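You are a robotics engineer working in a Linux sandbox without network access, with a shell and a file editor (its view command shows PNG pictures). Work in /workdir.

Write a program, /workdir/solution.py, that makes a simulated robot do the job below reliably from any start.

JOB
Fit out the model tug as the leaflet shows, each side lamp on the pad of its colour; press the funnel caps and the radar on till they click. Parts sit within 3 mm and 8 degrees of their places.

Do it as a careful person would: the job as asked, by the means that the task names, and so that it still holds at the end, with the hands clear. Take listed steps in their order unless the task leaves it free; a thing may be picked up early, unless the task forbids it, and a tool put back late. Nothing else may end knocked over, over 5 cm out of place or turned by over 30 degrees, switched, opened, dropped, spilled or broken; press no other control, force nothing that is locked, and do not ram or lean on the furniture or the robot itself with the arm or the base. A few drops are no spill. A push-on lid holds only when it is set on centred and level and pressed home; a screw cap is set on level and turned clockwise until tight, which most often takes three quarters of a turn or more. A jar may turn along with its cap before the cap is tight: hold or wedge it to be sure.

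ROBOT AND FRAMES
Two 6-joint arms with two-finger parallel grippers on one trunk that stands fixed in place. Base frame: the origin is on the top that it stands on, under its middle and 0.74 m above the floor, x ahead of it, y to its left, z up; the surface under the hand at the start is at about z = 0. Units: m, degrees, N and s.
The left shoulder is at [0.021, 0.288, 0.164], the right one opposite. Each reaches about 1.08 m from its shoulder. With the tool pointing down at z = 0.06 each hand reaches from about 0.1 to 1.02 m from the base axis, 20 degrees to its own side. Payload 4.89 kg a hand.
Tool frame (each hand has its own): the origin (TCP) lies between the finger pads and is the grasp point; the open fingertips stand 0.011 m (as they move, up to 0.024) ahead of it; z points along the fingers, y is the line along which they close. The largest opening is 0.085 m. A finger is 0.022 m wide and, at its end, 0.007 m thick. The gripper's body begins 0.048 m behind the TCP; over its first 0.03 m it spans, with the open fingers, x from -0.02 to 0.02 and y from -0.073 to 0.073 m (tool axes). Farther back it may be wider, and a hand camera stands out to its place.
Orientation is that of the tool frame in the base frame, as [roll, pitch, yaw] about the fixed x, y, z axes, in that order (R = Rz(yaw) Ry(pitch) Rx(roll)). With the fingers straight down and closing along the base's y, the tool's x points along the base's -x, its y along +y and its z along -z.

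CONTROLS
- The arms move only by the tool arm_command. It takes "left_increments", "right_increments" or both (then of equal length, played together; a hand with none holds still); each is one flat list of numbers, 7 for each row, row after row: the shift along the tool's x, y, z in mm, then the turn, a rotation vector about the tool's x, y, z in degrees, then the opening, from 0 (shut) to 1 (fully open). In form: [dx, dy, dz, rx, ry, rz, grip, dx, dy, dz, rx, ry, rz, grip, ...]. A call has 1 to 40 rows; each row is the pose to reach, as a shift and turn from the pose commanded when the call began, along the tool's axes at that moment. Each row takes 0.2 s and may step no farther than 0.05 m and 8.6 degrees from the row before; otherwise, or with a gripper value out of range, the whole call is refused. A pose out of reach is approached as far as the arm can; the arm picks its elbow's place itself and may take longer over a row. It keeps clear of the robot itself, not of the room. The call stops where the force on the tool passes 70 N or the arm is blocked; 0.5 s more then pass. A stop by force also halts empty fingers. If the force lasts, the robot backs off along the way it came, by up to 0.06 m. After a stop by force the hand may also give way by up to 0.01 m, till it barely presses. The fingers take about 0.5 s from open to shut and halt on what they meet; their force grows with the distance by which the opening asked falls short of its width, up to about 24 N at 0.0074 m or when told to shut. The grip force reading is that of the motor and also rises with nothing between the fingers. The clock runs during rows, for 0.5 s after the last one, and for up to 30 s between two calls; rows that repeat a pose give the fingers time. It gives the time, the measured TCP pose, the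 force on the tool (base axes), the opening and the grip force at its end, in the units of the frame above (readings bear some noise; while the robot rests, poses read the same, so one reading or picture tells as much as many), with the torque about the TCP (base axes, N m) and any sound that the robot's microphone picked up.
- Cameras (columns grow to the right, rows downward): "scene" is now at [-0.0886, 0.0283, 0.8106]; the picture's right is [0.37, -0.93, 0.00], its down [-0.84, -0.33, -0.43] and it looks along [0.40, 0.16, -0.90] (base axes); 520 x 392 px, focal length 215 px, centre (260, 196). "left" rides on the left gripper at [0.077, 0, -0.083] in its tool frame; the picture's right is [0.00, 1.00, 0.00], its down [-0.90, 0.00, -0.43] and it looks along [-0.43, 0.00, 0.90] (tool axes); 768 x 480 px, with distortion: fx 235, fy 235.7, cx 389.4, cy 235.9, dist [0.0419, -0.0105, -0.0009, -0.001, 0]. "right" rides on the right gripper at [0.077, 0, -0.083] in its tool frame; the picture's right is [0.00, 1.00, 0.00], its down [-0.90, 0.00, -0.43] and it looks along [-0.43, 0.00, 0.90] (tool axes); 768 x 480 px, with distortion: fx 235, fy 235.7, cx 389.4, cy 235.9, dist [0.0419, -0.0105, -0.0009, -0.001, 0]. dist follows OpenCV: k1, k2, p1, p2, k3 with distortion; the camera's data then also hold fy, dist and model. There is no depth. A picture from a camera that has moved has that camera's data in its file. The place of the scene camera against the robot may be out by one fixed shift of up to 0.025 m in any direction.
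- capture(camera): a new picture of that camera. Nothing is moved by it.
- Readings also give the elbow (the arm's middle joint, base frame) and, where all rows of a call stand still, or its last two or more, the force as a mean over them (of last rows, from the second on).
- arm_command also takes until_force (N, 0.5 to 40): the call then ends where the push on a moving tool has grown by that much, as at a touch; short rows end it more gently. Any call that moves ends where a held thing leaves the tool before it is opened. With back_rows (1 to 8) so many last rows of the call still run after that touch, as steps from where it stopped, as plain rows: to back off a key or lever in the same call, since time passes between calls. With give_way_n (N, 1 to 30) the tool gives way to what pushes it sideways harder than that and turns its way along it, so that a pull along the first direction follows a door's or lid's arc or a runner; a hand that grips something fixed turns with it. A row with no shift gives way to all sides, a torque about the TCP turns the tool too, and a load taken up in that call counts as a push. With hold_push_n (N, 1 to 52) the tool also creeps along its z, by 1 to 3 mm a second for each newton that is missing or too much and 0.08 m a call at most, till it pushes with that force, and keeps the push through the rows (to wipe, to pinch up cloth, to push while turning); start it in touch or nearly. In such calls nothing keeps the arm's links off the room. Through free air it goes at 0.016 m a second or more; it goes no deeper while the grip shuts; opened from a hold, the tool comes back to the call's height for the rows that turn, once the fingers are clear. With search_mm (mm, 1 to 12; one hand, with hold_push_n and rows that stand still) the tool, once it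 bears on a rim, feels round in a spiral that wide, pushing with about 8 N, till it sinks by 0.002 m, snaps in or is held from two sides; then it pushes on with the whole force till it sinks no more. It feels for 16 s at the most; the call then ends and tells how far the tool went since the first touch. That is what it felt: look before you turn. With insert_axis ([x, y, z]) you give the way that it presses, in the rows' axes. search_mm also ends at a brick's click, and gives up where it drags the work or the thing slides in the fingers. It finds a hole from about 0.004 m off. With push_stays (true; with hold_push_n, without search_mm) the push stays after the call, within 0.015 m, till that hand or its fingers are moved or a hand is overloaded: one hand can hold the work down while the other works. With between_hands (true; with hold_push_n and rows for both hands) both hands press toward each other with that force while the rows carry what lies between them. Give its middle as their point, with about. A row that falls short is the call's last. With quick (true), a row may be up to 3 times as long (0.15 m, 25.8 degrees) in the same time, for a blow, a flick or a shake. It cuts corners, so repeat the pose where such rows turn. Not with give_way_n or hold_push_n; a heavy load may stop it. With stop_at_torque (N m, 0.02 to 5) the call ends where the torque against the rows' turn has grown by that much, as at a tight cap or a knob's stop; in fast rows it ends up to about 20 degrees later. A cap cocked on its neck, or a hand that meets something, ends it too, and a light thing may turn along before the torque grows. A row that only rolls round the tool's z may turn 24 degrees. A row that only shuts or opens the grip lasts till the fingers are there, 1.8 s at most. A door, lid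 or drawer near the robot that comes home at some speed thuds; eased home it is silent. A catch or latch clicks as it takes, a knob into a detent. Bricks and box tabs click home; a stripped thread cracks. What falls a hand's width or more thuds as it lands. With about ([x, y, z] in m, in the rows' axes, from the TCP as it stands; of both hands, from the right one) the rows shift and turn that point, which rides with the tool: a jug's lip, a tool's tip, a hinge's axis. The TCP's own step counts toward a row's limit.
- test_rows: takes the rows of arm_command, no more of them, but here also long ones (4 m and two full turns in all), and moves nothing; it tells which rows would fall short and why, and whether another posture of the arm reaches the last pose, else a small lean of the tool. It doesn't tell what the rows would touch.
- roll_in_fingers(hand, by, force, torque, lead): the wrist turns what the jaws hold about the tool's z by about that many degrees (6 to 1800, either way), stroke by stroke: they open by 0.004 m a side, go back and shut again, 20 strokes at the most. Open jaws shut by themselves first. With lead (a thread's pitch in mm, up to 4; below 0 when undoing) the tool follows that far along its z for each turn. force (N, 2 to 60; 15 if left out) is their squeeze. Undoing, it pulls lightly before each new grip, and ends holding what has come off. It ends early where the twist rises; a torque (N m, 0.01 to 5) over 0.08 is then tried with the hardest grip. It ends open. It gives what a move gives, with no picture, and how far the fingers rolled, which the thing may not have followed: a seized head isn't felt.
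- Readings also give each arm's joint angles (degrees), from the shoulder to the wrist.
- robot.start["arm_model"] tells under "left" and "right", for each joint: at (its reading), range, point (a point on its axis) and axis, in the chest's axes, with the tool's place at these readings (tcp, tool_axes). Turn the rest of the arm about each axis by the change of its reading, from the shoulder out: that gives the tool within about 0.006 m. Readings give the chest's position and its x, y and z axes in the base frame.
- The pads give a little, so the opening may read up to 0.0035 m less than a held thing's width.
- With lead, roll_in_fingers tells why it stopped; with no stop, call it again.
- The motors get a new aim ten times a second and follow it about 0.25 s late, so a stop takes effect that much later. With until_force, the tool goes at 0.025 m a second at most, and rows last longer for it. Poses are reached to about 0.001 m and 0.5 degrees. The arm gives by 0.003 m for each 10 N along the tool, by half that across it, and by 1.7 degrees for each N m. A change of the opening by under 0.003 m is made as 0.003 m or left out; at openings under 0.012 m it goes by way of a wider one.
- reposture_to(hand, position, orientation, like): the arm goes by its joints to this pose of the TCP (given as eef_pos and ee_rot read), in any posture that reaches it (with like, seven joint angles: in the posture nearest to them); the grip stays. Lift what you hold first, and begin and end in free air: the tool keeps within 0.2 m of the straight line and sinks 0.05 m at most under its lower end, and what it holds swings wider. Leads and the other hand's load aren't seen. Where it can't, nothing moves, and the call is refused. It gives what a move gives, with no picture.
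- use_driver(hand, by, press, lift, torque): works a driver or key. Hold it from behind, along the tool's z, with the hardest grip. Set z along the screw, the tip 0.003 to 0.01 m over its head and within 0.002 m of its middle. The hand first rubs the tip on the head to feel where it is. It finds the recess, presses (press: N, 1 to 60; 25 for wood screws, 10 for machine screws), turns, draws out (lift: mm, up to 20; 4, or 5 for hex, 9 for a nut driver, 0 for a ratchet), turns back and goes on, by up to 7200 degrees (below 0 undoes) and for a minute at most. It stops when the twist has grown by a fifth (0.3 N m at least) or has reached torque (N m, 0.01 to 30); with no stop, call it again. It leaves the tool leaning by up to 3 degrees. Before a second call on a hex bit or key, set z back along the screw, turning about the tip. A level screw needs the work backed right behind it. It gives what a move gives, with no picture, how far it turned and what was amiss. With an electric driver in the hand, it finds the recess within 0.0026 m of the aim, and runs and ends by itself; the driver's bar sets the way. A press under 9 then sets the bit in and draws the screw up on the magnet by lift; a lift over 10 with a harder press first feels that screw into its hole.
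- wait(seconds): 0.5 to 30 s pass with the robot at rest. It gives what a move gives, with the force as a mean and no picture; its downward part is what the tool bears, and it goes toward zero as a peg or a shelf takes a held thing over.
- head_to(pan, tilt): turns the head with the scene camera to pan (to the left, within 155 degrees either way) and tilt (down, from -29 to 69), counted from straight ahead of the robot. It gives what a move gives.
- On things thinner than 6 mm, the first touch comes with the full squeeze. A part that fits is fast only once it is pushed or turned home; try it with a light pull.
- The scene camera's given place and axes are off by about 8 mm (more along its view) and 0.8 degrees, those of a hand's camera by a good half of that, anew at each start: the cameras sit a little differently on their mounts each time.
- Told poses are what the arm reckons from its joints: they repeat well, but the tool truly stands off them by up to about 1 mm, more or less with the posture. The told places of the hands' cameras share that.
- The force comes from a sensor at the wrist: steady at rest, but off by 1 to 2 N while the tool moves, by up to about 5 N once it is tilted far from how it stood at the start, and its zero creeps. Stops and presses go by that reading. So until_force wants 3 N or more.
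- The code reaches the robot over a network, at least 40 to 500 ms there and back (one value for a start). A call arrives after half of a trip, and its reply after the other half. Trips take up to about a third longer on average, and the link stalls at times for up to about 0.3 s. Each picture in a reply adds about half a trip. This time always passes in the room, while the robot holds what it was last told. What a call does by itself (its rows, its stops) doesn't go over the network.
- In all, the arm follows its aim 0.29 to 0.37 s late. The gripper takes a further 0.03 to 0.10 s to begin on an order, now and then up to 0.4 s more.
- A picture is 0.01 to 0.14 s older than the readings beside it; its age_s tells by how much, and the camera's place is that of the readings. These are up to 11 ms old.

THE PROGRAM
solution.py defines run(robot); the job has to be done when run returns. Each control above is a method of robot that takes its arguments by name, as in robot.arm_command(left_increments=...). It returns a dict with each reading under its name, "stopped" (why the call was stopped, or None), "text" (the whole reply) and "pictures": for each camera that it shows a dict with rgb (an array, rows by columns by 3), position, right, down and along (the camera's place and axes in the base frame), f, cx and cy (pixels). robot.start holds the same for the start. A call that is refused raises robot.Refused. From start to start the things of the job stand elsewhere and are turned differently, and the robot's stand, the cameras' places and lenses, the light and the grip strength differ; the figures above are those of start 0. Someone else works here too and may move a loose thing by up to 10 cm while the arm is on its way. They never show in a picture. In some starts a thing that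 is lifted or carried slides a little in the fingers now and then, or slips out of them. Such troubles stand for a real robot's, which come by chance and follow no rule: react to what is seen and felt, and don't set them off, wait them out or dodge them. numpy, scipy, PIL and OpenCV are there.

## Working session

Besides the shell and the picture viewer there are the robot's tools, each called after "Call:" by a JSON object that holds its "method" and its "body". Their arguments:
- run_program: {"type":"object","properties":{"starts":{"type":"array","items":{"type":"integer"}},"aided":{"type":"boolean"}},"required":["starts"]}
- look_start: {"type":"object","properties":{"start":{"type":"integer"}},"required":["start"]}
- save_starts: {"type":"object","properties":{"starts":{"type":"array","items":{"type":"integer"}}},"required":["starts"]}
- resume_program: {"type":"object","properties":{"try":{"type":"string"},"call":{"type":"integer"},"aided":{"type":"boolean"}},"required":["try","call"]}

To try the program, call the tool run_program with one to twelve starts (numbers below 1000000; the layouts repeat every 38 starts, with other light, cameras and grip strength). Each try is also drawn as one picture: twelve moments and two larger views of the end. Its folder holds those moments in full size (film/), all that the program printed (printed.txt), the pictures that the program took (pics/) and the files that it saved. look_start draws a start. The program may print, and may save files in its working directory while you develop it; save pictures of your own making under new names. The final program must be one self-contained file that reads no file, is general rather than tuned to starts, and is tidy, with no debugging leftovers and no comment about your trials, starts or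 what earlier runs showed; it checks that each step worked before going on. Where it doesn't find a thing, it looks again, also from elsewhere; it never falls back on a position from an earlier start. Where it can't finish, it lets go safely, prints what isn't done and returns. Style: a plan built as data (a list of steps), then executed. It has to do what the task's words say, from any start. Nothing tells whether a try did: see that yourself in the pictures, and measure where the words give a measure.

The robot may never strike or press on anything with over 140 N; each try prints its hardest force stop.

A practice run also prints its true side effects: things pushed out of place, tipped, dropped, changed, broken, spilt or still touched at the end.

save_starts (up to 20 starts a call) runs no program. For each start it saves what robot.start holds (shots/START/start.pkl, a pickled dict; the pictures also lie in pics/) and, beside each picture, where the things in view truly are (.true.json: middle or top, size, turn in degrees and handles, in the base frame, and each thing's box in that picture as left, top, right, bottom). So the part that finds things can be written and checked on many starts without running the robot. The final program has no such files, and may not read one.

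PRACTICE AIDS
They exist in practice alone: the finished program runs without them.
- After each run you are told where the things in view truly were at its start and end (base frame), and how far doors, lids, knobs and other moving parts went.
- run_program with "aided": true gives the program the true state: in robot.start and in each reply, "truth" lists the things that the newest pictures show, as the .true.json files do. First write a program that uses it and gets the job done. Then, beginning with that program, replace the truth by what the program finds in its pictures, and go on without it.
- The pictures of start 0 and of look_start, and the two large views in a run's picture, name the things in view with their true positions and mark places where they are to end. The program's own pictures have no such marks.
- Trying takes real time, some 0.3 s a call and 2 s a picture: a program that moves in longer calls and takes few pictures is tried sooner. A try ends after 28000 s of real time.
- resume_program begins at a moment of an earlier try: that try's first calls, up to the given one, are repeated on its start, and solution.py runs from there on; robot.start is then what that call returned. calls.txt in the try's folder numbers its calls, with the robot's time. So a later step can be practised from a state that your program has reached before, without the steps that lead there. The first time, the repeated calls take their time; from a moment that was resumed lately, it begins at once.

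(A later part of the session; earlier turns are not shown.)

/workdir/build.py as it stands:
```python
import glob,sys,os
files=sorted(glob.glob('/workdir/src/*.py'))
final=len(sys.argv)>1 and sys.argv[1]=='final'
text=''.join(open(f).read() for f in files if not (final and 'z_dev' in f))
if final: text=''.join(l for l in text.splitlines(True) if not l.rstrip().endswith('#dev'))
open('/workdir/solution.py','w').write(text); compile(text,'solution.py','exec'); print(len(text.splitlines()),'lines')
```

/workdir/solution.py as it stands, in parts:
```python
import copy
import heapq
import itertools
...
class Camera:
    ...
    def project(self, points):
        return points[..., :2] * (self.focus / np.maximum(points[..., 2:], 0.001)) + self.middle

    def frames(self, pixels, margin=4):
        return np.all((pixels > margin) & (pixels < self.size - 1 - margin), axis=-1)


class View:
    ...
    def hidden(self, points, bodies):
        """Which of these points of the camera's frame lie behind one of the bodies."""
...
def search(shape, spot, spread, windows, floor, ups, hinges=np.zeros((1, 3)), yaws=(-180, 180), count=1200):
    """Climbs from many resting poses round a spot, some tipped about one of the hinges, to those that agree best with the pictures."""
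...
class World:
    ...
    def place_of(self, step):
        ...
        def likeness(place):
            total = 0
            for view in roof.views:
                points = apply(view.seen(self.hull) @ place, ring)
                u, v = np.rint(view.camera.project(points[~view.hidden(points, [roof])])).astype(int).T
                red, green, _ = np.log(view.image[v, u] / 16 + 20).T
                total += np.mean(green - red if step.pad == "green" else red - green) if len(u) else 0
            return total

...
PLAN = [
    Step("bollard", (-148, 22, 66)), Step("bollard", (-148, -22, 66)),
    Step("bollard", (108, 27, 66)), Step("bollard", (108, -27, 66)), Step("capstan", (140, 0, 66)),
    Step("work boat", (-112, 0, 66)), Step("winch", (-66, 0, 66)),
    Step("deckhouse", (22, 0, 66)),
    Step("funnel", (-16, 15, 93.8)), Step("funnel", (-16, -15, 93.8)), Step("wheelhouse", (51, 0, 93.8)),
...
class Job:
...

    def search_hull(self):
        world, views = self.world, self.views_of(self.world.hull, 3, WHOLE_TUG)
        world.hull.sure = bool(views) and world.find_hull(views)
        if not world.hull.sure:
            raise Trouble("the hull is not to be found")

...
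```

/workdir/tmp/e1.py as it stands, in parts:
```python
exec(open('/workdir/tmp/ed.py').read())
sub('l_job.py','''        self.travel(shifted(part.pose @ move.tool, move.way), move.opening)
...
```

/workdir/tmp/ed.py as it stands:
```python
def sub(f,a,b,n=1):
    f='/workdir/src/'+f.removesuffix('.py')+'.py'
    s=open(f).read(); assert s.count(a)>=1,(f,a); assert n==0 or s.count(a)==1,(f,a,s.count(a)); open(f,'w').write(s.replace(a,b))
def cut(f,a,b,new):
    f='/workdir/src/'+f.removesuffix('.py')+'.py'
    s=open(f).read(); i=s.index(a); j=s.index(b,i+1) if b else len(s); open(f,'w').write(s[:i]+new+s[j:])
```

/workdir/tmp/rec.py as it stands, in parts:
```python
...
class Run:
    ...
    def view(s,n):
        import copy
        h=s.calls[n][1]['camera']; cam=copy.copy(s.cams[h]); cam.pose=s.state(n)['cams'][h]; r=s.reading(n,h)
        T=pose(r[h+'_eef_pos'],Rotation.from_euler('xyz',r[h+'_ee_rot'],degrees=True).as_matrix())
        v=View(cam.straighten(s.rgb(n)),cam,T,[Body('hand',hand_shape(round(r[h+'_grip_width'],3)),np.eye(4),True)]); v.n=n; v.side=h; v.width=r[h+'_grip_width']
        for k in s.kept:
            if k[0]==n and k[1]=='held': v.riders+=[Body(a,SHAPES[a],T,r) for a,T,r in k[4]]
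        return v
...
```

```bash
cd /workdir; sed -n 60,112p runs/027_start291/log.txt | cut -c1-200; grep -n "FIND HULL\|HULL wide" runs/02[367]_*/log.txt | cut -c1-150
```

```text
116 235s sits bollard 1.02 0.36 [0.2 -0.1 0.1 -0.1 -0.0 -0.0] []
116 235s STEP 4 capstan cpu 95.94 MB 249
116 235s move capstan final right at [ 284. -226.   20.] w22 tilt0 lean0>0 sure=True cost0.0
118 239s confirm 1.45 1.26 [-0.1 -0.2 0.0 -0.0 -0.0 -0.4]
120 244s at grasp [-0.0 0.6 0.1 -0.1 -0.1 0.1] [-0.3 -0.5 -0.2]
121 245s width 21.50 22.00 [0.0 -0.3 -0.5]
122 245s settled 0.28 [0.2 0.1 0.0] [0.1 0.3 0.0]
125 250s held 0.34 0.33 [0.2 -0.0 -0.3 -0.2 0.2 0.0]
125 250s hull 0.26 [0.5 0.2 -0.3 -0.0 -0.1 -0.1]
127 253s held 0.32 0.32 [0.0 0.0 -0.1 -0.0 0.3 -0.0]
127 253s hull 0.25 [-0.1 0.1 0.2 0.0 -0.0 -0.0]
128 254s lined up [-0.3 -0.3 11.9]
129 259s lowered [0.0 0.1 -0.4]
132 262s hull 0.28 [-0.0 -0.1 -0.1 -0.1 -0.1 0.0]
132 262s sits capstan 1.26 0.38 [0.1 0.1 -0.1 -0.1 0.1 -0.3] []
132 262s STEP 5 work boat cpu 97.29 MB 249
132 262s move work boat final left at [427. 343.  17.] w24 tilt0 lean0>0 sure=False cost0.3
139 277s inspect work boat 0.90 0.21 [-0.6 -0.8 -0.2 -0.5 0.1 -0.0] 0.54
139 277s move work boat final left at [428. 342.  17.] w24 tilt1 lean1>0 sure=True cost0.3
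145 295s confirm 1.05 0.90 [0.7 -0.6 0.2 0.5 -0.1 0.1]
147 300s at grasp [-1.1 2.3 -0.6 -0.0 -0.0 0.0] [-0.5 -0.1 1.1]
148 302s width 24.10 24.00 [-0.5 0.0 1.1]
149 302s settled 0.29 [0.2 -0.2 0.4] [0.3 1.0 -0.2]
152 308s held 0.27 0.29 [0.0 0.4 -0.3 -1.5 -0.7 -0.2]
152 308s hull 0.26 [-0.3 0.3 0.2 -0.0 0.1 0.3]
154 310s held 0.27 0.28 [0.1 0.5 -0.1 -1.5 -1.1 -0.0]
154 310s hull 0.27 [-0.3 0.1 -0.5 -0.0 0.1 -0.0]
155 312s lined up [1.4 -0.9 12.1]
158 317s lowered [-0.6 -0.3 7.1]
160 318s held 0.27 0.28 [0.1 0.5 -0.1 -1.4 -1.0 -0.0]
160 318s hull 0.27 [0.1 -0.0 0.3 0.0 -0.0 0.0]
161 320s lined up [-0.7 1.0 12.5]
163 324s lowered [-0.3 -0.1 6.6]
164 343s searched [1.8 7.7 -0.5] []
168 348s HULL wide 0.10 [-2.4 -0.7 0.0 -0.2 0.0 0.3]
174 359s HULL wide 0.10 [-2.5 -0.7 0.2 -0.4 0.1 0.3]
181 380s FIND HULL 0.31 [-2.2 -3.4 0.6 1.0 -0.2 2.1]
181 380s hull 0.21 [-0.0 0.1 -0.2 0.1 0.0 -0.0]
181 380s sits work boat 1.05 0.27 [-0.2 0.4 0.2 0.7 -0.0 0.8] [174.4 51.5 125.7 63.4]
181 380s STEP 6 winch cpu 109.05 MB 260
181 380s move winch final left at [416. 145.  24.] w42 tilt0 lean0>1 sure=False cost0.0
187 393s inspect winch 0.85 0.26 [-0.3 0.3 0.1 0.2 0.5 0.1] 0.54
187 393s move winch final left at [416. 146.  24.] w42 tilt1 lean1>1 sure=True cost0.0
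190 397s confirm 0.65 0.85 [-0.1 0.0 -0.1 -0.2 -0.5 0.4]
192 402s at grasp [-0.0 0.1 0.8 -0.1 0.1 -0.0] [-0.3 0.1 1.4]
193 404s width 41.90 42.00 [-0.5 -0.3 1.7]
194 404s settled 0.18 [-0.6 0.1 -0.1] [0.4 -1.6 0.3]
197 409s held 0.19 0.17 [0.1 0.0 -0.4 0.0 -1.0 0.2]
197 409s hull 0.22 [0.1 -1.1 -0.6 -0.9 0.1 -0.0]
199 412s held 0.18 0.15 [0.1 0.0 -0.6 0.1 -0.9 -0.1]
199 412s hull 0.19 [-0.2 -0.2 -0.3 -0.5 0.2 0.1]
200 414s lined up [-0.2 0.7 11.1]
202 419s lowered [0.2 -0.1 0.9]
runs/026_start278/log.txt:148:289 662s HULL wide 0.15 [-0.1 -0.6 -0.3 -0.1 0.1 -0.4]
runs/026_start279/log.txt:104:182 353s HULL wide 0.16 [0.5 -0.2 0.0 0.0 -0.1 0.0]
runs/026_start279/log.txt:362:627 1264s FIND HULL 0.32 [0.4 0.4 -0.3 0.1 -0.1 0.0]
runs/026_start282/log.txt:186:357 658s HULL wide 0.17 [0.1 -0.2 0.4 -0.0 0.0 0.0]
runs/026_start284/log.txt:350:561 1132s HULL wide 0.14 [0.4 -0.4 -0.6 -0.0 -0.1 0.1]
runs/026_start285/log.txt:125:217 402s HULL wide 0.20 [0.3 0.4 -0.3 0.1 -0.1 -0.0]
runs/026_start286/log.txt:133:259 507s HULL wide 0.15 [0.1 -0.1 -0.2 0.0 0.0 -0.1]
runs/026_start287/log.txt:123:210 466s HULL wide 0.11 [-0.3 -0.1 0.0 0.1 0.1 0.0]
runs/026_start287/log.txt:242:407 904s FIND HULL 0.32 [-0.1 0.0 -0.0 0.1 -0.0 0.1]
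runs/026_start289/log.txt:357:591 1173s HULL wide 0.16 [0.2 -0.2 0.2 -0.1 -0.3 0.1]
runs/027_start291/log.txt:94:168 348s HULL wide 0.10 [-2.4 -0.7 0.0 -0.2 0.0 0.3]
runs/027_start291/log.txt:95:174 359s HULL wide 0.10 [-2.5 -0.7 0.2 -0.4 0.1 0.3]
runs/027_start291/log.txt:96:181 380s FIND HULL 0.31 [-2.2 -3.4 0.6 1.0 -0.2 2.1]
runs/027_start293/log.txt:118:221 408s HULL wide 0.17 [-0.0 -0.1 -0.1 0.1 0.1 -0.1]
runs/027_start295/log.txt:352:579 1104s HULL wide 0.14 [-0.5 0.2 -0.0 0.1 0.0 0.1]
runs/027_start297/log.txt:343:554 1150s HULL wide 0.16 [0.8 0.2 -0.7 -0.1 -0.5 0.3]
runs/027_start297/log.txt:345:556 1156s HULL wide 0.14 [0.4 0.1 -0.2 0.3 -0.2 0.2]
runs/027_start301/log.txt:104:187 420s HULL wide 0.17 [0.1 0.2 -0.3 -0.0 -0.0 0.1]
```

```bash
cd /workdir; cat src/c_shapes.py src/d_hand.py src/e_vision.py
```

```text
# ---------------------------------------------------------------- shapes, made of convex pieces (given in mm)

class Solid:
    """A convex piece of one paint. A plain piece hides and hinders, but its edges are not looked for."""

    def __init__(self, paint, corners, plain=False):
        self.paint, self.corners, self.plain = PAINT_INDEX[paint], np.array(corners, float) * MM, plain
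        self.hull = ConvexHull(self.corners)
        self.planes = np.unique(self.hull.equations.round(7), axis=0)
        self.centre = (self.corners.min(0) + self.corners.max(0)) / 2
        self.radius = np.linalg.norm(self.corners - self.centre, axis=1).max()

    def moved(self, T):
        return Solid(list(PAINTS)[self.paint], apply(T, self.corners) / MM, self.plain)

    def depth(self, points):
        """How far the points lie inside."""
        return -(points @ self.planes[:, :3].T + self.planes[:, 3]).max(axis=1)

    def hides(self, points, eye):
        """Whether the sight lines from the points to the eye pass through this piece."""
        start = points @ self.planes[:, :3].T + self.planes[:, 3] + 0.05 * MM
        change = self.planes[:, :3] @ eye + self.planes[:, 3] - start
        crossing = -start / np.where(change == 0, 1e-12, change)
        return np.where(change < 0, crossing, 0).max(axis=1, initial=0) < np.where(change >= 0, crossing, 1).min(axis=1, initial=1)

    def edge_samples(self, spacing):
        """Rows of point, direction, the normals of the two faces, length and paint."""
        rows = []
        for i, (face, neighbours) in enumerate(zip(self.hull.simplices, self.hull.neighbors)):
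            for k, j in enumerate(neighbours):
                a, b = self.hull.equations[[i, j], :3]
                if j > i and a @ b < 0.9999:
                    p, q = self.corners[np.delete(face, k)]
                    length = np.linalg.norm(q - p)
                    n = max(1, round(length / spacing))
                    rows += [[*p + (q - p) * (s + 0.5) / n, *(q - p) / length, *a, *b, length / n, self.paint] for s in range(n)]
        return np.array(rows)

    def skin_samples(self, spacing):
        """Rows of point, normal and paint, spread evenly over the surface."""
        a, b, c = self.corners[self.hull.simplices].transpose(1, 0, 2)
        areas = np.cumsum(np.linalg.norm(np.cross(b - a, c - a), axis=1) / 2)
        k = np.arange(max(1, round(areas[-1] / spacing ** 2))) + 0.5
        face = np.searchsorted(areas, k * areas[-1] / len(k))
        r, s = np.sqrt(k * 0.7548777 % 1)[:, None], (k * 0.5698403 % 1)[:, None]
        points = (1 - r) * a[face] + r * ((1 - s) * b[face] + s * c[face])
        return np.c_[points, self.hull.equations[face, :3], np.full(len(k), self.paint)]


class Shape:
    def __init__(self, solids, spacing=1.5):
        self.solids, self.spacing = solids, spacing * MM
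        self.corners = np.vstack([solid.corners for solid in solids])
        self.centre = (self.corners.min(0) + self.corners.max(0)) / 2
        self.radius = np.linalg.norm(self.corners - self.centre, axis=1).max()

    def exposed(self, rows, lift=0):
        return rows[np.max([solid.depth(rows[:, :3] + lift) for solid in self.solids], axis=0) < 0.02 * MM]

    @cached_property
    def edges(self):
        return self.exposed(np.vstack([solid.edge_samples(self.spacing) for solid in self.solids if not solid.plain]))

    @cached_property
    def skin(self):
        rows = np.vstack([solid.skin_samples(self.spacing) for solid in self.solids])
        return self.exposed(rows, 0.1 * MM * rows[:, 3:6])

    @cached_property
    def pegs(self):
        """The same shape with only its pegs' edges."""
        shape = Shape(self.solids)
        shape.edges = self.edges[self.edges[:, 13] == PAINT_INDEX["peg"]]
        return shape

    @cached_property
    def cloud(self):
        """Points all over the surface, some millimetres apart."""
        points = np.r_[self.edges[:, :3], self.skin[:, :3]]
        return np.float32(points[np.unique(points // (2.2 * self.spacing), axis=0, return_index=True)[1]])

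    @cached_property
    def rests(self):
        """The directions that point up in the poses in which the shape can lie, upright first."""
        hull, middle = ConvexHull(self.corners), self.skin[:, :3].mean(axis=0)
        normals, heights = hull.equations[:, :3], -hull.equations[:, :3] @ middle - hull.equations[:, 3]
        stable = [n for n, h in zip(normals, heights)
                  if all(np.all(normals @ (h * n + 1.2 * MM * side) <= heights + 1e-6) for side in unit(np.cross(n, np.r_[np.eye(3), -np.eye(3)])))
                  or abs(n[2]) < 0.3 and np.all(normals @ (h * n) <= heights + 1e-6)]
        return np.vstack([UP, np.unique(-np.array(stable).round(3), axis=0)])

    @cached_property
    def probes(self):
        """Some points of the skin, edge samples of a shell just outside it, and the paints that set it off from wood."""
        drawn = [solid for solid in self.solids if not solid.plain]
        main = [solid for solid in drawn if solid.paint != PAINT_INDEX["peg"]]
        skin = self.skin[np.max([solid.depth(self.skin[:, :3]) for solid in drawn], axis=0) > -0.01 * MM]
        shell = Solid("mat", np.vstack([solid.corners for solid in main]) / MM).edge_samples(self.radius / 4)
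        shell[:, :3] += unit(shell[:, 6:9] + shell[:, 9:12]) * (1.5 * MM + 0.03 * self.radius)
        order = np.random.default_rng(0).permutation
        shares = np.bincount(skin[:, 6].astype(int), skin[:, 6] != PAINT_INDEX["rope"]) / len(skin)
        return np.float32(order(skin)[:240]), np.float32(order(shell)[:240]), sorted({s.paint for s in main if shares[s.paint] > 0.1})

    def hides(self, points, eye):
        hidden, sight = np.zeros(len(points), bool), unit(eye - points)
        for solid in self.solids:
            offset = solid.centre - points
            ahead = np.maximum(np.einsum("ij,ij->i", offset, sight), 0)
            near = np.flatnonzero(~hidden & (np.einsum("ij,ij->i", offset, offset) - ahead ** 2 < solid.radius ** 2))
            if len(near):
                hidden[near] = solid.hides(points[near], eye)
        return hidden


def prism(outline, low, high):
    return [(x, y, z) for x, y in outline for z in (low, high)]


def box(xs, ys, zs):
    return list(itertools.product(xs, ys, zs))


def both_sides(half):
    return half + [(x, -y) for x, y in half]


def lathe(profile, at=(0, 0, 0), axis="z", facets=24):
    """A round piece from its (radius, height) pairs."""
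    angles = np.arange(facets) * 2 * np.pi / facets
    points = np.array([(r * np.cos(a), r * np.sin(a), h) for r, h in profile for a in angles])
    return np.roll(points, "zxy".index(axis), axis=1) + at


def cylinder(diameter, low, high, **where):
    return lathe([(diameter / 2, low), (diameter / 2, high)], **where)


# ---------------------------------------------------------------- the hand, in its tool frame

PAD_WIDTH, PAD_LENGTH, WIDEST = 0.022, 0.0375, 0.085


def fingertip_z(opening):
    """How far the fingertips stand ahead of the TCP."""
    return np.sqrt(0.0575 ** 2 - (opening / 2 - 0.0057) ** 2) - 0.033


def link(half_width, *joints):
    """A bar of the finger linkage round its (y, z, radius) joints."""
    return [(x, y + r * np.cos(a), z + r * np.sin(a))
            for x in (-half_width, half_width) for y, z, r in joints for a in np.arange(0.5, 8) * np.pi / 4]


@lru_cache(maxsize=None)
def hand_shape(opening):
    y, tip = opening / 2 / MM, fingertip_z(opening) / MM
    inner, outer = (y + 7.5, tip - 44.5), (y + 25.5, tip - 51)
    crank = np.arctan2(inner[1] + 77.5, inner[0] - 13.2) - 0.99
    knuckle = (30.6 + 31.7 * np.cos(crank), -83.5 + 31.7 * np.sin(crank))
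    pad = [(s * x, tip - z) for s in (-1, 1) for x, z in ((11, 37.5), (11, 4), (9.8, 1.2), (7, 0))]
    finger = [("black", [(x, y + t, z) for x, z in pad for t in (0, 7.5)]),
              ("black", box((-7.5, 7.5), (y + 7, y + 13), (tip - 5, tip - 40)) + link(7.5, (*inner, 6), (*outer, 6.5))),
              ("black", link(19.5, (*inner, 6.5), (13.2, -77.5, 6.5))),
              ("black", link(13.5, (*outer, 6), (*knuckle, 6.5))),
              ("black", link(13.5, (*knuckle, 6.5), (30.6, -83.5, 8)))]
    solids = [Solid(paint, np.array(corners) * (1, side, 1)) for side in (-1, 1) for paint, corners in finger]
    body = [*box((-15, 15), (-20, 20), (-48, -50)), *box((-22, 22), (-30, 30), (-70, -90)), *cylinder(76, -150, -100, facets=12)]
    return Shape(solids + [Solid("black", body)], 3)


# ---------------------------------------------------------------- pictures

@dataclass(eq=False)
class Body:
    """A shape at a pose: in the base frame, or in the tool frame while it rides with a hand.

    Its mark tells how well it matched the pictures in which it was found, edges what share of its edges they showed.
    One that isn't sure needs a close look."""
    name: str
    shape: Shape
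    pose: np.ndarray
    rides: bool = False
    mark: float = 0
    edges: float = 0
    sure: bool = False
    clicked: bool = False
    can_wait: bool = False
    views: list = field(default_factory=list)

    @property
    def centre(self):
        return apply(self.pose, self.shape.centre)


class Camera:
    """A hand's camera, with its pose in the tool frame; its pictures are straightened to those of a pinhole."""

    def __init__(self, picture, tool):
        self.middle, self.size = np.array([picture["cx"], picture["cy"]], np.float32), np.array(picture["rgb"].shape[1::-1])
        self.focus = np.float32(1.045 * picture["f"])
        told, wanted = (np.array([[fx, 0, picture["cx"]], [0, fy, picture["cy"]], [0, 0, 1]])
                        for fx, fy in ((picture["f"], picture["fy"]), (self.focus, self.focus)))
        self.maps = cv2.initUndistortRectifyMap(told, np.array(picture["dist"]), None, wanted, tuple(self.size), cv2.CV_32FC1)
        self.pose = rigid(inverse(tool) @ pose(picture["position"], np.c_[picture["right"], picture["down"], picture["along"]]))
        self.gain = np.ones(3, np.float32)

    def straighten(self, rgb):
        """The picture without distortion, a little smoothed, in sixteenths of a colour level."""
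        straight = cv2.remap(rgb.astype(np.float32), *self.maps, cv2.INTER_CUBIC, borderMode=cv2.BORDER_REPLICATE)
        return np.int16(16 * self.gain * cv2.GaussianBlur(straight, (0, 0), 0.6))

    def balance(self, views):
        """Evens out brightness and colour cast in this camera's views, and in later ones, going by the lit part of the green mat."""
        views = [view for view in views if view.camera is self]
        pixels = np.vstack([view.image[::5, ::5].reshape(-1, 3) for view in views]) / 16
        red, green, blue = pixels.T
        mat = pixels[(red < 0.88 * green) & (blue < 0.96 * green) & (green > 30)]
        if len(mat) > 300:
            gain = np.float32(LIT_MAT / np.median(mat[mat[:, 1] >= np.median(mat[:, 1])], axis=0))
            self.gain *= gain
            for view in views:
                view.image = np.int16(view.image * gain)

    def project(self, points):
        return points[..., :2] * (self.focus / np.maximum(points[..., 2:], 0.001)) + self.middle

    def frames(self, pixels, margin=4):
        return np.all((pixels > margin) & (pixels < self.size - 1 - margin), axis=-1)


class View:
    """A picture of a hand's camera, with the pose of that hand and the bodies that rode with it."""

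    def __init__(self, image, camera, tool, riders):
        self.image, self.camera, self.tool, self.riders = image, camera, tool, riders

    @property
    def pose(self):
        return self.tool @ self.camera.pose

    def seen(self, body):
        """The body's pose in the camera's frame."""
        return inverse(self.camera.pose if body.rides else self.pose) @ body.pose

    def hidden(self, points, bodies):
        """Which of these points of the camera's frame lie behind one of the bodies."""
        hidden, sight = np.zeros(len(points), bool), unit(points)
        for body in [*self.riders, *bodies]:
            T = self.seen(body)
            centre = apply(T, body.shape.centre)
            near = np.flatnonzero(~hidden & (centre @ centre - (sight @ centre) ** 2 < body.shape.radius ** 2))
            if len(near):
                back = inverse(T)
                hidden[near] = body.shape.hides(apply(back, points[near]), back[:3, 3])
        return hidden

    def window(self, centre, radius, bodies):
        """The colour codes round a place, blanked where something stands before it."""
        point = apply(inverse(self.pose), centre)
        half = 1.2 * radius * self.camera.focus * np.linalg.norm(point) / max(point[2], 0.03) ** 2
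        low, high = (np.clip(self.camera.project(point) + side * half, 2, self.camera.size - 2).astype(int) for side in (-1, 1))
        codes = np.full(self.image.shape[:2], UNSEEN, np.int32)
        if np.all(high > low):
            u, v = np.meshgrid(*(np.linspace(a, b, 48) for a, b in zip(low, high)))
            rays = unit(np.c_[(np.c_[u.ravel(), v.ravel()] - self.camera.middle) / self.camera.focus, np.ones(u.size)])
            hidden = self.hidden(rays * max(np.linalg.norm(point) - 0.5 * radius, 0.15 * (radius > 0.1)), bodies).reshape(u.shape)
            hidden = cv2.resize(cv2.dilate(hidden.astype(np.uint8), None), tuple(high - low), interpolation=cv2.INTER_NEAREST)
            area = np.s_[low[1]:high[1], low[0]:high[0]]
            codes[area] = np.where(hidden, UNSEEN, colour_codes(self.image[area] / np.float32(16)))
        return codes

    def outline(self, body, bodies):
        """The body's edge samples in sight: points, pixels, outward directions, lengths in pixels, paints, and which are creases."""
        T, edges = self.seen(body), body.shape.edges
        sight = inverse(T)[:3, 3] - edges[:, :3]
        a, b = edges[:, 6:9], edges[:, 9:12]
        sees_a, sees_b = np.einsum("ij,ij->i", sight, a) > 0, np.einsum("ij,ij->i", sight, b) > 0
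        crease = sees_a & sees_b & (np.einsum("ij,ij->i", a, b) < 0.8)
        rows = np.flatnonzero((sees_a != sees_b) | crease)
        points = apply(T, edges[rows, :3])
        framed = self.camera.frames(self.camera.project(points)) & (points[:, 2] > 0.02)
        rows = rows[framed][~self.hidden(points[framed], [body, *(other for other in bodies if other is not body)])]
        edges = edges[rows]
        pixels, ahead, outside = (self.camera.project(apply(T, edges[:, :3] + 0.1 * MM * step))
                                  for step in (0, edges[:, 3:6], edges[:, 6:9] + edges[:, 9:12]))
        along = (ahead - pixels) / (0.1 * MM)
        across = unit(along[:, ::-1] * [1, -1])
        across *= np.where(np.einsum("ij,ij->i", across, outside - pixels) < 0, -1, 1)[:, None]
        return edges[:, :3], pixels, across, np.linalg.norm(along, axis=1) * edges[:, 12], edges[:, 13].astype(int), crease[rows]

    def find_edges(self, body, bodies, reach):
        """For the body's edge samples, the likeliest step in colour within reach pixels: points, pixels, directions, weights, most weight."""
        points, pixels, across, lengths, paints, crease = self.outline(body, bodies)
        if len(points) == 0:
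            return points, pixels, across, lengths, 0
        steps = np.arange(-np.ceil(2 * reach) - 4, np.ceil(2 * reach) + 5) / 2
        where = (pixels[:, None] + steps[:, None] * across[:, None]).astype(np.float32)
        colours = np.maximum(cv2.remap(self.image, where, None, cv2.INTER_CUBIC, borderMode=cv2.BORDER_REPLICATE), 0) / np.float32(16)
        contrast = np.linalg.norm(colours[:, 2:] - colours[:, :-2], axis=2)
        before, peak, after = contrast[:, 2:-4], contrast[:, 3:-3], contrast[:, 4:-2]
        likeness = likeness_table()[paints[:, None], colour_codes(colours)]
        inside, outside = likeness[:, 1:-7], likeness[:, 7:-1]
        fitting = np.where(crease[:, None], 0.6 * np.minimum(inside, outside) + 0.1, (inside + 0.05) / (inside + 0.7 * outside + 0.25))
        strength = fitting * peak ** 2 / (peak ** 2 + 20 + 0.3 * colours[:, 4:-4].mean(axis=2)) * (peak >= before) * (peak >= after)
        merit = strength * peak ** 0.3 * np.exp(-1.5 * (steps[4:-4] / reach) ** 2)
        best = np.arange(len(points)), merit.argmax(axis=1)
        summit = (before - after)[best] / np.minimum((before - 2 * peak + after)[best], -1e-6)
        offset = steps[4:-4][best[1]] + 0.25 * np.clip(summit, -1, 1)
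        return points, pixels + offset[:, None] * across, across, strength[best] * np.minimum(lengths, 3), np.minimum(lengths, 3).sum()


# ---------------------------------------------------------------- fitting shapes to edges

class Unknown:
    """A rigid move of some bodies, or of a camera on its mount, about a frame; slack is its spread in mm and degrees."""

    def __init__(self, movers, frame, slack):
        self.movers = movers
        self.frame = self.start = rigid(frame)
        self.slack = np.r_[np.array(slack[:3]) * MM, np.radians(slack[3:])]

    @property
    def moved(self):
        change = inverse(self.start) @ self.frame
        return np.r_[change[:3, 3], rotvec(change[:3, :3])]

    def move_to(self, frame):
        change, self.frame = frame @ inverse(self.frame), frame
        for mover in self.movers:
            mover.pose = rigid(change @ mover.pose)

    def influence(self, view, body, points, gradients):
        """How the six parts of the move change residuals with these gradients at these points of the camera's frame."""
        if view.camera in self.movers:
            frame, sign = inverse(view.camera.pose) @ self.frame, -1
        elif body in self.movers:
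            frame, sign = inverse(view.camera.pose if body.rides else view.pose) @ self.frame, 1
        else:
            return np.zeros((len(points), 6))
        gradients = sign * gradients @ frame[:3, :3]
        return np.c_[gradients, np.cross(apply(inverse(frame), points), gradients)]


def fit(unknowns, sightings, bodies, reaches=(4, 2.5, 1.5), weigh=None):
    """Makes the unknown moves that lay the edges of each (view, body) on its picture's. Returns the share of edges found."""
    slack = np.concatenate([unknown.slack for unknown in unknowns])
    for reach in reaches:
        matches = [(view, body, *view.find_edges(body, bodies, reach)) for view, body in sightings]
        for tolerance in reach * np.array([0.6, 0.4, 0.3]):
            H = np.diag(1 / slack ** 2)
            g = np.concatenate([unknown.moved for unknown in unknowns]) / slack ** 2
            found = 0
            for view, body, local, pixels, across, weights, _ in matches:
                points = apply(view.seen(body), local)
                errors = np.einsum("ij,ij->i", view.camera.project(points) - pixels, across)
                gradients = across * view.camera.focus / points[:, 2:]
                gradients = np.c_[gradients, -np.einsum("ij,ij->i", gradients, points[:, :2]) / points[:, 2]]
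                J = np.hstack([unknown.influence(view, body, points, gradients) for unknown in unknowns])
                weights = weights / (1 + (errors / tolerance) ** 2) ** 2
                found += weights.sum()
                if weigh:
                    weights = weights * weigh(body, local)
                H, g = H + J.T @ (J * weights[:, None]), g + J.T @ (errors * weights)
            for unknown, step in zip(unknowns, np.linalg.solve(H, -g).reshape(-1, 6)):
                unknown.move_to(unknown.frame @ pose(step[:3], from_rotvec(step[3:])))
    return found / (sum(match[-1] for match in matches) + 10)


def fit_from(offsets, unknown, sightings, bodies, reaches):
    """Fits from each of these offsets of the unknown's frame and keeps the best. Returns its share of edges found."""
    first, options = unknown.frame, []
    for offset in offsets:
        unknown.start = first @ offset
        unknown.move_to(unknown.start)
        options.append((fit([unknown], sightings, bodies, reaches), unknown.frame))
    share, unknown.start = max(options, key=lambda option: option[0])
    unknown.move_to(unknown.start)
    return share


def grid(xs=(0,), ys=(0,), zs=(0,)):
    return [pose(np.array(shift) * MM) for shift in itertools.product(xs, ys, zs)]


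def aim_at_pads(views, opening):
    """Moves a camera on its mount till it sees its own pads where they are. Returns that sighting."""
    camera, pads = views[0].camera, Body("pads", pads_shape(opening), np.eye(4), rides=True)
    mean = View(np.int16(sum(view.image / np.float32(len(views)) for view in views)), camera, np.eye(4), [])
    grey = ndimage.gaussian_filter(mean.image.mean(axis=2), 1)
    patches = ndimage.label(grey < 0.6 * np.median(grey[-40:, 100:200]) + 0.4 * np.median(grey[:len(grey) // 2]))[0]
    rows, columns = np.nonzero(np.isin(patches, patches[-1][patches[-1] > 0]))
    aside = (columns - camera.middle[0]) / camera.focus
    tips = np.array([(columns[half & (rows == rows[half].min() + 1)].mean(), rows[half].min())
                     for half in (np.abs(aside - 0.5 * side) < 0.5 for side in (-1, 1))])
    between_tips = np.r_[tips.mean(axis=0) - camera.middle, camera.focus] * (opening + 0.002) / np.ptp(tips[:, 0])
    camera.pose = shifted(camera.pose, (0.009, 0, fingertip_z(opening)) - apply(camera.pose, between_tips))
    unknown = Unknown([camera], pose(camera.pose[:3, 3]), (3, 3, 3, 0.1, 0.1, 0.1))
    fit_from(grid((-2, 0, 2), (0,), (-4, -2, 0, 2, 4)), unknown, [(mean, pads)], [], (6, 3, 2))
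    return mean, pads
```

```bash
cd /workdir; cat src/f_search.py src/h_space.py
```

```text
# ---------------------------------------------------------------- searching for a shape by its colours

RANDOM = np.random.default_rng(0)


def agreement(shape, rotations, positions, windows):
    """For each pose, up to 1: how far the pictures show the shape's paints inside its outline and not just outside."""
    skin, shell, _ = shape.probes
    points = np.c_[np.r_[skin[:, :3], shell[:, :3]], np.ones(len(skin) + len(shell), np.float32)].T
    total = 0
    for view, codes in windows:
        back = inverse(view.pose)
        R, t = np.float32(back[:3, :3] @ rotations), np.float32(apply(back, positions))
        local = (np.concatenate([R, t[:, :, None]], axis=2).reshape(-1, 4) @ points).reshape(len(R), 3, -1)
        scale = view.camera.focus / np.maximum(local[:, 2], 0.001)
        u, v = (np.clip(local[:, k] * scale + (view.camera.middle[k] + 0.5), 0, view.camera.size[k] - 1).astype(np.int32) for k in (0, 1))
        seen = codes[v, u]
        eye = -np.einsum("hji,hj->hi", R, t)
        facing, one, other = (eye @ normals.T - np.einsum("ij,ij->i", rows[:, :3], normals)
                              for rows, normals in ((skin, skin[:, 3:6]), (shell, shell[:, 6:9]), (shell, shell[:, 9:12])))
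        inner, outer = np.maximum(facing, 0), (one * other < 0) * shell[:, 12]
        inside, outside = np.hsplit(shape_likeness(shape)[seen], [len(skin)])
        inside = np.maximum(0.4 * inside, likeness_table()[skin[:, 6].astype(int), seen[:, :len(skin)]])
        total = total + (inner * (inside - 0.5)).sum(axis=1) / (inner.sum(axis=1) + 1e-9)
        total = total - (outer * (outside - 0.5)).sum(axis=1) / (outer.sum(axis=1) + 1e-9)
    return total / len(windows)


def upright_turns(ups, yaws):
    """Rotations that bring each of these directions of a shape to the top and then turn it about the vertical."""
    axes = np.cross(ups, UP) + [1e-9, 0, 0]
    tilts = Rotation.from_rotvec(unit(axes) * np.arccos(np.clip(unit(ups)[:, 2:], -1, 1)))
    return (Rotation.from_euler("z", np.reshape(yaws, (-1, 1)), degrees=True) * tilts).as_matrix()


def search(shape, spot, spread, windows, floor, ups, hinges=np.zeros((1, 3)), yaws=(-180, 180), count=1200):
    """Climbs from many resting poses round a spot, some tipped about one of the hinges, to those that agree best with the pictures."""
    feet = np.r_[shape.corners[ConvexHull(shape.corners).vertices][::1 + len(shape.corners) // 100], shape.skin[::1 + len(shape.skin) // 120, :3]]
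    free = [hinges.any(), hinges.any(), 1]

    def rated(rotations, centres):
        positions = np.c_[centres, np.zeros(len(centres))] - rotations @ shape.centre
        points = feet @ rotations.transpose(0, 2, 1) + positions[:, None]
        positions[:, 2] += (floor(points) - points[..., 2]).max(axis=1)
        return agreement(shape, rotations, positions, windows), rotations, centres, positions

    picks = np.where(RANDOM.random(count) < 0.4, 0, RANDOM.integers(len(ups), size=count))
    tips = Rotation.from_rotvec(np.maximum(RANDOM.uniform(-0.5, 0.65, (count, 1)), 0) * RANDOM.choice(hinges, count)).as_matrix()
    best = rated(tips @ upright_turns(ups[picks], RANDOM.uniform(*yaws, count)), spot[:2] + RANDOM.normal(0, spread, (count, 2)))
    for keep, step in ((48, 1), (32, 0.8), (24, 0.6), (16, 0.45), (12, 0.3), (10, 0.2), (8, 0.15), (8, 0.1)):
        ranks, standing = np.argsort(-best[0]), best[1][:, 2, 2] > 0.7
        order = np.union1d(ranks[standing[ranks]][:keep // 2], ranks[~standing[ranks]][:keep // 2 + 2])
        rotations, centres = (np.repeat(column[order], 12, axis=0) for column in best[1:3])
        size = step * RANDOM.random((len(centres), 1)) * (np.arange(len(centres)) % 12 > 0)[:, None]
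        turns = RANDOM.normal(0, 0.5, (len(centres), 3)) * size * np.where(RANDOM.random(size.shape) < 0.5, free, UP)
        tried = rated(Rotation.from_rotvec(turns).as_matrix() @ rotations, centres + RANDOM.normal(0, 0.3 * shape.radius, centres.shape) * size)
        winners = tried[0].reshape(-1, 12).argmax(axis=1) + 12 * np.arange(len(order))
        best = [column[winners] for column in tried]
    return [(best[0][k], pose(best[3][k], best[1][k])) for k in np.argsort(-best[0])]


class Votes:
    """The colours that several pictures show just above each cell of the table."""
    CELL = 0.003

    def __init__(self, views, floor, bodies, low=(0.0, -0.58), high=(0.62, 0.62)):
        x, y = np.meshgrid(*(np.arange(a, b, self.CELL) for a, b in zip(low, high)), indexing="ij")
        self.cells = np.stack([x, y, x], axis=-1)
        self.cells[..., 2] = floor(self.cells) + 0.011
        self.ballots, self.turnout = [], np.zeros(x.size, np.float32)
        for view in views:
            points = apply(inverse(view.pose), self.cells.reshape(-1, 3))
            pixels, ranges = view.camera.project(points), np.linalg.norm(points, axis=1)
            rows = np.flatnonzero(view.camera.frames(pixels) & (points[:, 2] > 0.05) & (ranges < 0.45))
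            rows = rows[~view.hidden(points[rows], bodies)]
            u, v = np.rint(pixels[rows]).astype(int).T
            weights = np.float32((0.3 / np.maximum(ranges[rows], 0.2)) ** 3)
            self.ballots.append((rows, colour_codes(view.image[v, u] / 16), weights))
            self.turnout[rows] += weights

    def spots(self, shape):
        """The places where the shape's paints gather in a patch of about its size, likeliest first."""
        tally = np.zeros_like(self.turnout)
        for rows, codes, weights in self.ballots:
            tally[rows] += weights * shape_likeness(shape)[codes]
        tally = (tally / (self.turnout + 0.1)).reshape(self.cells.shape[:2]) ** 2
        size = 0.3 * np.ptp(shape.corners[:, :2], axis=0).min() / self.CELL
        peaks = ndimage.gaussian_filter(tally, size) - 0.8 * ndimage.gaussian_filter(tally, 3 * size)
        tops = (peaks == ndimage.maximum_filter(peaks, int(2 * size) + 5)) & (peaks > 0.04)
        return list(self.cells[tops][np.argsort(-peaks[tops])])


# ---------------------------------------------------------------- keeping clear

FAR, FINGER_CORNERS = 0.015, 48
SWINGS, HOUSING = np.arange(JOINT_LOW[0], JOINT_HIGH[0], 2), WRIST_OFFSET * np.array([1, 1.25, 1.5])
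HEAD = [((0, 0, 0.11), (-0.11, 0, 0.8), 0.02), ((-0.09, 0, 0.78), (-0.09, 0, 0.85), 0.08)]  # post and housing: from, to, radius


@lru_cache(maxsize=None)
def hand_balls(opening):
    """The room that the robot's controller leaves round a hand, as balls (x, y, z, radius)."""
    y, tip = opening / 2, fingertip_z(opening)
    finger = np.array([(0, y + 0.004, tip - 0.008, 0.033), (0, y + 0.018, tip - 0.05, 0.042), (0, 0.045, -0.075, 0.045)])
    return np.r_[finger, finger * (1, -1, 1, 1), [(0.078, 0, -0.09, 0.028), (0, 0, -0.11, 0.068), (0, 0, -0.17, 0.068)]]


@lru_cache(maxsize=None)
def hand_boxes(opening):
    """Boxes round the half of the hand with y > 0, as centres and half sizes, and the corners of both halves."""
    y, tip = opening / 2 / MM, fingertip_z(opening) / MM
    spans = MM * np.array([
        [(-8.5, 8.5), (y, y + 7.5), (tip - 3, tip)], [(-11, 11), (y, y + 7.5), (tip - 38, tip - 2.5)],
        [(-7.5, 7.5), (y + 7, y + 13), (tip - 40, tip - 5)], [(-21, 21), (y + 1, y + 15), (-48, tip - 37)],
        [(-15, 15), (y + 1, y + 35), (-48, tip - 43)], [(-15, 15), (y + 1, max(54, y + 35)), (-50, tip - 56)],
        [(-24, 24), (0, max(65, y + 35)), (-96, -46)], [(-64, 0), (0, 20), (-124, -76)],
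        [(-42, 42), (0, 42), (-250, -96)], [(36, 108), (0, 18), (-134, -78)]])
    corners = np.vstack([np.array(box(*span)) * (1, side, 1) for span in spans for side in (1, -1)])
    return np.float32(spans.mean(axis=2)), np.float32(np.ptp(spans, axis=2) / 2), corners


def box_gap(points, centres, halves):
    outside = np.maximum(np.abs(points[:, None] - centres) - halves, 0)
    return np.sqrt(np.einsum("ijk,ijk->ij", outside, outside).min(initial=FAR ** 2))


def capsule_gap(balls, capsules):
    a, b, radii = (np.array(column, float) for column in zip(*capsules))
    offsets = balls[:, None, :3] - a
    along = np.clip((offsets * (b - a)).sum(axis=2) / ((b - a) ** 2).sum(axis=1), 0, 1)
    return (np.linalg.norm(offsets - along[..., None] * (b - a), axis=2) - radii - balls[:, 3:]).min()


def arm_capsules(joints):
    return [(a, b, 0.08) for a, b in zip([joints[0] * (1, 1, 0), *joints], joints)]


def sweep(A, B, side):
    """Tool poses, a row apart, along which the joints turn evenly from A to B; None if an end is out of reach."""
    a, b = joints_for(A, side, OVERRUN), joints_for(B, side, OVERRUN)
    if a is None or b is None:
        return None
    fine = [forward(a + (b - a) * t, side) for t in np.linspace(0, 1, 9)]
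    count = int(8 * max(max(distance(P, Q) / 0.04, twist(P, Q) / 7.5) for P, Q in zip(fine, fine[1:]))) + 1
    return [forward(a + (b - a) * (k + 1) / count, side) for k in range(count)] + [B]


class Space:
    """The room as it is known now, for one arm while the other is parked. The fingers may come close to what lies at a seat's level."""

    def __init__(self, world, side, without=None, level=None):
        self.world, self.side, self.middle = world, side, tool_down((0.38, 0.08 * side, 0.3))
        things = [apply(body.pose, body.shape.cloud) for body in world.bodies if body not in (world.leaflet, without)]
        self.points = np.float32(np.vstack([*things, apply(world.leaflet.pose, world.leaflet.shape.edges[:, :3])]))
        self.tree = cKDTree(self.points[::4])
        if level is not None:
            self.points[np.abs(self.points[:, 2] - level) < 0.007, 2] -= 0.007
        self.walls = world.mat.pose[:2, 3] + (0.36, 0.585)
        joints, tool = arm_frames(PARK_JOINTS)
        self.others = HEAD + arm_capsules(np.r_[joints, [tool[:3, 3]]] * (1, -side, 1))
        # The shoulder's housing swings low over the table: the narrowest gap on the way to each angle of the first joint.
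        angles = np.radians(SWINGS)[:, None]
        housing = np.stack(np.broadcast_arrays(BASE_XY[0] - HOUSING * np.sin(angles), side * (BASE_XY[1] - HOUSING * np.cos(angles)), SHOULDER_Z), -1)
        self.swing_gaps = np.minimum.accumulate(cKDTree(self.points[self.points[:, 2] > 0.06]).query(housing)[0].min(axis=1)[::-1])[::-1] - 0.088

    def room_gaps(self, points):
        """How far each point is from the walls and the leaflet."""
        leaflet = self.world.leaflet
        return np.min([-leaflet.shape.solids[1].depth(apply(inverse(leaflet.pose), points)) - 0.002,
                       self.walls[0] - points[:, 0], self.walls[1] - points[:, 1], points[:, 1] + 0.68], axis=0)

    def hand_gap(self, T, opening, held=None, grazing=False):
        """How far, up to FAR, the hand and what it holds are from the things. Grazing fingers may come close to the floor."""
        centres, halves, corners = hand_boxes(round(opening, 3))
        points = apply(np.float32(inverse(T)), self.points)
        points = points[(points[:, 2] < 0.11) & (np.abs(points[:, 1]) < 0.095) & (np.abs(points[:, 0]) < 0.125)]
        near = points[points[:, 2] < 0.04]
        near[:, 1] = np.abs(near[:, 1])
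        gap, corners = box_gap(near, centres, halves), apply(T, corners)
        if held:
            gap = min(gap, box_gap(apply(inverse(held.pose), points), held.shape.centre, np.ptp(held.shape.corners, axis=0) / 2))
            corners = np.r_[corners, apply(T @ held.pose, held.shape.corners)]
        heights = corners[:, 2] - self.world.floor(corners)
        heights[:FINGER_CORNERS] *= 10 if grazing else 1
        return min(gap, self.room_gaps(corners).min(), heights.min())

    def arm_gap(self, T, opening=WIDEST, overrun=0):
        """How far the arm is from the robot itself and from the room at this tool pose; -1 where it can't get there."""
        q = joints_for(T, self.side, overrun)
        if q is None:
            return -1
        joints = arm_frames(q)[0] * (1, self.side, 1)
        upper, fore, wrist = (np.c_[np.vstack([np.linspace(joints[k], joints[k + 1], count) for k, count in links]), np.full(size, radius)]
                              for links, size, radius in ((((1, 7), (2, 2)), 9, 0.06), (((3, 7),), 7, 0.055), (((4, 3), (5, 3)), 6, 0.065)))
        balls = hand_balls(round(opening, 3))
        hand, links = np.c_[apply(T, balls[:, :3]), balls[:, 3]], np.r_[upper, fore, wrist, [[*joints[2], 0.086]]]
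        room = np.min([self.room_gaps(links[:, :3]), self.tree.query(links[:, :3], distance_upper_bound=0.1)[0], links[:, 2]], axis=0)
        return min(capsule_gap(np.r_[hand, wrist], arm_capsules(joints)[:3]), capsule_gap(np.r_[hand, links], self.others),
                   (room - links[:, 3]).min() - 0.01, np.interp(q[0], SWINGS, self.swing_gaps))

    def cost(self, poses, opening):
        """What it costs to pass these tool poses: more for narrow gaps, infinite where the robot can't."""
        arm = hand = FAR
        for T in poses:
            arm = min(arm, self.arm_gap(T, opening))
            hand = min(hand, self.hand_gap(T, opening, grazing=True)) if arm > -0.008 else 0
            if hand < 0.0012:
                return np.inf
        return max(0, 1 - hand / 0.008) ** 2 * 3 + (1 - arm / FAR) ** 2

    def route(self, start, goal, opening, held, squeezes=(0,)):
        """The lowest clear way from one tool pose to another, or None. If need be, so much of the room to spare is given up."""
        hand = min(0.012, self.hand_gap(start, opening, held), self.hand_gap(goal, opening, held)) * 0.9
        arm = min(0.005, self.arm_gap(start, opening, OVERRUN), self.arm_gap(goal, opening, OVERRUN)) - 0.002
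        heights = (0, 0.1, 0.13, 0.16, 0.2, 0.25, 0.32)[2 if distance(start, goal) > 0.06 else 0:]

        def raised(T, height):
            choices = (shifted(T, UP * max(0, share * (height - T[2, 3]))) for share in (1, 0.7, 0.4))
            return next((choice for choice in choices if self.arm_gap(choice, opening) >= arm - squeeze), T)

        for squeeze, via, height in itertools.product(squeezes, ([], [self.middle]), heights):
            corners = [start, raised(start, height), *via, raised(goal, height), goal]
            legs = [sweep(A, B, self.side) for A, B in zip(corners, corners[1:]) if not np.allclose(A, B)]
            if None not in legs:
                path = [start, *itertools.chain(*legs)]
                probes = path[1:] + [between(A, B, 0.5) for A, B in zip(path, path[1:])]
                if (all(self.hand_gap(T, opening, held) >= min(hand, max(hand - squeeze, 0.3 * hand)) for T in probes) and
                        all(self.arm_gap(T, opening, OVERRUN) >= arm - squeeze for T in path[1:])):
                    return path[1:] + [goal]
        return None
```

```bash
cd /workdir; export OMP_NUM_THREADS=1; cat > tmp/e2.py <<'E'
exec(open('/workdir/tmp/ed.py').read())
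sub('a_base','import copy\nimport heapq','''"""Fits out the model tug.

The hands' cameras survey the table, and shape models of the kit are fitted to their pictures. The steps of PLAN are then
carried out in turn: a part is stood up or fetched out if need be, taken, lined up with its pegs by eye, set on by feel,
checked by eye and, if it has to click, pressed home. Lengths are in metres and angles in degrees unless noted.
"""
import copy
import heapq''')
sub('g_world','''                u, v = np.rint(view.camera.project(points[~view.hidden(points, [roof])])).astype(int).T
''','''                pixels = view.camera.project(points[~view.hidden(points, [roof])])
                u, v = np.rint(pixels[view.camera.frames(pixels)]).astype(int).T
''')
sub('l_job','''    def search_hull(self):
''','''    def search_hull(self):
        """Finds the hull anew in pictures of the whole tug."""
''')
E
python3 tmp/e2.py; python3 build.py final; cat > tmp/unused.py <<'E'
import ast,re,collections
s=open('/workdir/solution.py').read(); t=ast.parse(s)
words=collections.Counter(re.findall(r'[A-Za-z_]\w*',s))
names=set()
for n in ast.walk(t):
    if isinstance(n,(ast.FunctionDef,ast.ClassDef)): names.add(n.name)
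    if isinstance(n,ast.Name) and isinstance(n.ctx,ast.Store): names.add(n.id)
    if isinstance(n,ast.Attribute) and isinstance(n.ctx,ast.Store): names.add(n.attr)
    if isinstance(n,ast.alias): names.add(n.asname or n.name)
print('once:',[n for n in names if words[n]<2])
for f in ast.walk(t):
    if isinstance(f,ast.FunctionDef):
        st={n.id for n in ast.walk(f) if isinstance(n,ast.Name) and isinstance(n.ctx,ast.Store)}|{a.arg for a in f.args.args}
        ld={n.id for n in ast.walk(f) if isinstance(n,ast.Name) and isinstance(n.ctx,ast.Load)}
        u=st-ld-{'_','self'}
        if u: print(f.name,u)
loads=collections.Counter(n.attr for n in ast.walk(t) if isinstance(n,ast.Attribute) and isinstance(n.ctx,ast.Load))
print('attrs never read',{n.attr for n in ast.walk(t) if isinstance(n,ast.Attribute) and isinstance(n.ctx,ast.Store) and not loads[n.attr]})
L=s.splitlines(); print(len(L),collections.Counter(len(l)//10*10 for l in L if len(l)>=120))
for i,l in enumerate(L):
    if len(l)>140: print(i+1,len(l))
print([l for l in L if re.search(r'\bdev\b|open\(|truth|pickle|trial|start \d',l)])
E
python3 tmp/unused.py
```

```text
2043 lines
once: ['DECK_HEIGHT', 'PAD_WIDTH', 'PAD_LENGTH', 'run']
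likeness_table {'row'}
find_hull {'share'}
confirm {'before'}
settle_held {'share'}
attrs never read set()
2043 Counter({120: 75, 130: 50, 140: 15, 150: 2})
313 147
593 142
740 146
758 144
840 150
912 144
944 147
1018 142
1196 150
1197 145
1399 142
1441 142
1449 143
1743 148
1883 149
1897 144
[]
```

```bash
cd /workdir; for n in 313 593 740 758 840 912 944 1018 1196 1197 1399 1441 1449 1743 1883 1897; do echo "--- $n"; sed -n "$((n-1)),$((n+1))p" solution.py; done
```

```text
--- 313
        stable = [n for n, h in zip(normals, heights)
                  if all(np.all(normals @ (h * n + 1.2 * MM * side) <= heights + 1e-6) for side in unit(np.cross(n, np.r_[np.eye(3), -np.eye(3)])))
                  or abs(n[2]) < 0.3 and np.all(normals @ (h * n) <= heights + 1e-6)]
--- 593
    def find_edges(self, body, bodies, reach):
        """For the body's edge samples, the likeliest step in colour within reach pixels: points, pixels, directions, weights, most weight."""
        points, pixels, across, lengths, paints, crease = self.outline(body, bodies)
--- 740
    """Climbs from many resting poses round a spot, some tipped about one of the hinges, to those that agree best with the pictures."""
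    feet = np.r_[shape.corners[ConvexHull(shape.corners).vertices][::1 + len(shape.corners) // 100], shape.skin[::1 + len(shape.skin) // 120, :3]]
    free = [hinges.any(), hinges.any(), 1]
--- 758
        turns = RANDOM.normal(0, 0.5, (len(centres), 3)) * size * np.where(RANDOM.random(size.shape) < 0.5, free, UP)
        tried = rated(Rotation.from_rotvec(turns).as_matrix() @ rotations, centres + RANDOM.normal(0, 0.3 * shape.radius, centres.shape) * size)
        winners = tried[0].reshape(-1, 12).argmax(axis=1) + 12 * np.arange(len(order))
--- 840
            return self.floor
        points = np.vstack([apply(body.pose, body.shape.skin[body.shape.skin[:, 6] != PAINT_INDEX["peg"], :3]) for body in (self.hull, *self.fitted)])
        corner, heights = self.hull.centre[:2] - 0.2, np.zeros((200, 200))
--- 912
        shape, axis = SHAPES[name], "y" if name in TWO_WAY else "z"
        turns = [] if name in ROUND or name == "radar" else [turn(axis, angle) for angle in ((180,) if name == "deckhouse" else (90, 180, 270))]
        if 60 < tilt(T) < 120 and name not in TWO_WAY:
--- 944
            for body in sorted(offers, key=lambda body: -body.mark - 2 * min(body.edges, 0.15)):
                if body.mark > max(least, lowest, 0.6 * (body.centre[2] > ABOARD)) and body.name in self.missing() and not self.taken(body.centre):
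                    body.sure = body.mark > 0.7 and body.name in ROUND and self.level_height(body) is not None
--- 1018
        before, views = part.pose, [view] + part.views * (self.level_height(part) is None)
        fit_from(grid((0, -2, 2), (0, -2, 2)), self.unknown(part, (2, 2, 1, 3, 3, 5)), [(v, part) for v in views], self.bodies, (4, 2.5, 1.5))
        mark = self.mark(part, [view])
--- 1196
        angles = np.radians(SWINGS)[:, None]
        housing = np.stack(np.broadcast_arrays(BASE_XY[0] - HOUSING * np.sin(angles), side * (BASE_XY[1] - HOUSING * np.cos(angles)), SHOULDER_Z), -1)
        self.swing_gaps = np.minimum.accumulate(cKDTree(self.points[self.points[:, 2] > 0.06]).query(housing)[0].min(axis=1)[::-1])[::-1] - 0.088
--- 1197
        housing = np.stack(np.broadcast_arrays(BASE_XY[0] - HOUSING * np.sin(angles), side * (BASE_XY[1] - HOUSING * np.cos(angles)), SHOULDER_Z), -1)
        self.swing_gaps = np.minimum.accumulate(cKDTree(self.points[self.points[:, 2] > 0.06]).query(housing)[0].min(axis=1)[::-1])[::-1] - 0.088

--- 1399
                    corners = apply(centred, finger_corners(width) + shifts[:, None])
                    free = np.minimum(corners[..., 2].min(axis=1) - grip.floor * MM, self.heights(part, apply(part.pose, corners))) > TIP_ROOM
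                    if free.any():
--- 1441
            if key not in settings:
                settings[key] = cheapest([(cost + self.posture_cost(move.hand, goal @ tool), goal @ tool) for cost, goal in goals], clearance)
            cost, end = settings[key]
--- 1449

        total, move = cheapest([(cost + self.posture_cost(hand, part.pose @ tool) + 0.3 * (hand != self.active), Move(hand, part, tool, width))
                                for cost, tool, width in grasps for hand in SIDES], taking, setting, leaving)
--- 1743
            alike = sum(2 * np.exp(-angle_between(view.pose[:3, 2], other.pose[:3, 2]) / 25) for other in views)
            return base + alike + (twist(hand.tool, view.tool) / 300 if hand is self.hand else 0.8) + abs(joints_for(view.tool, hand.side)[5]) / 500

--- 1883
                world.hull.sure = False
                hand.send([hand.aim] * 2, hold_push_n=10, search_mm=2 + attempt, insert_axis=(-above(0)[:3, :3].T @ world.hull.pose[:3, 2]).tolist())
            held.sure = offset()[2] > -0.0025 or hand.clicked
--- 1897
    def check(self, part, views):
        """Makes sure by eye, with a closer look if these views leave doubt, that a fitted part sits at its place; if not, it is loose again."""
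        world = self.world
```

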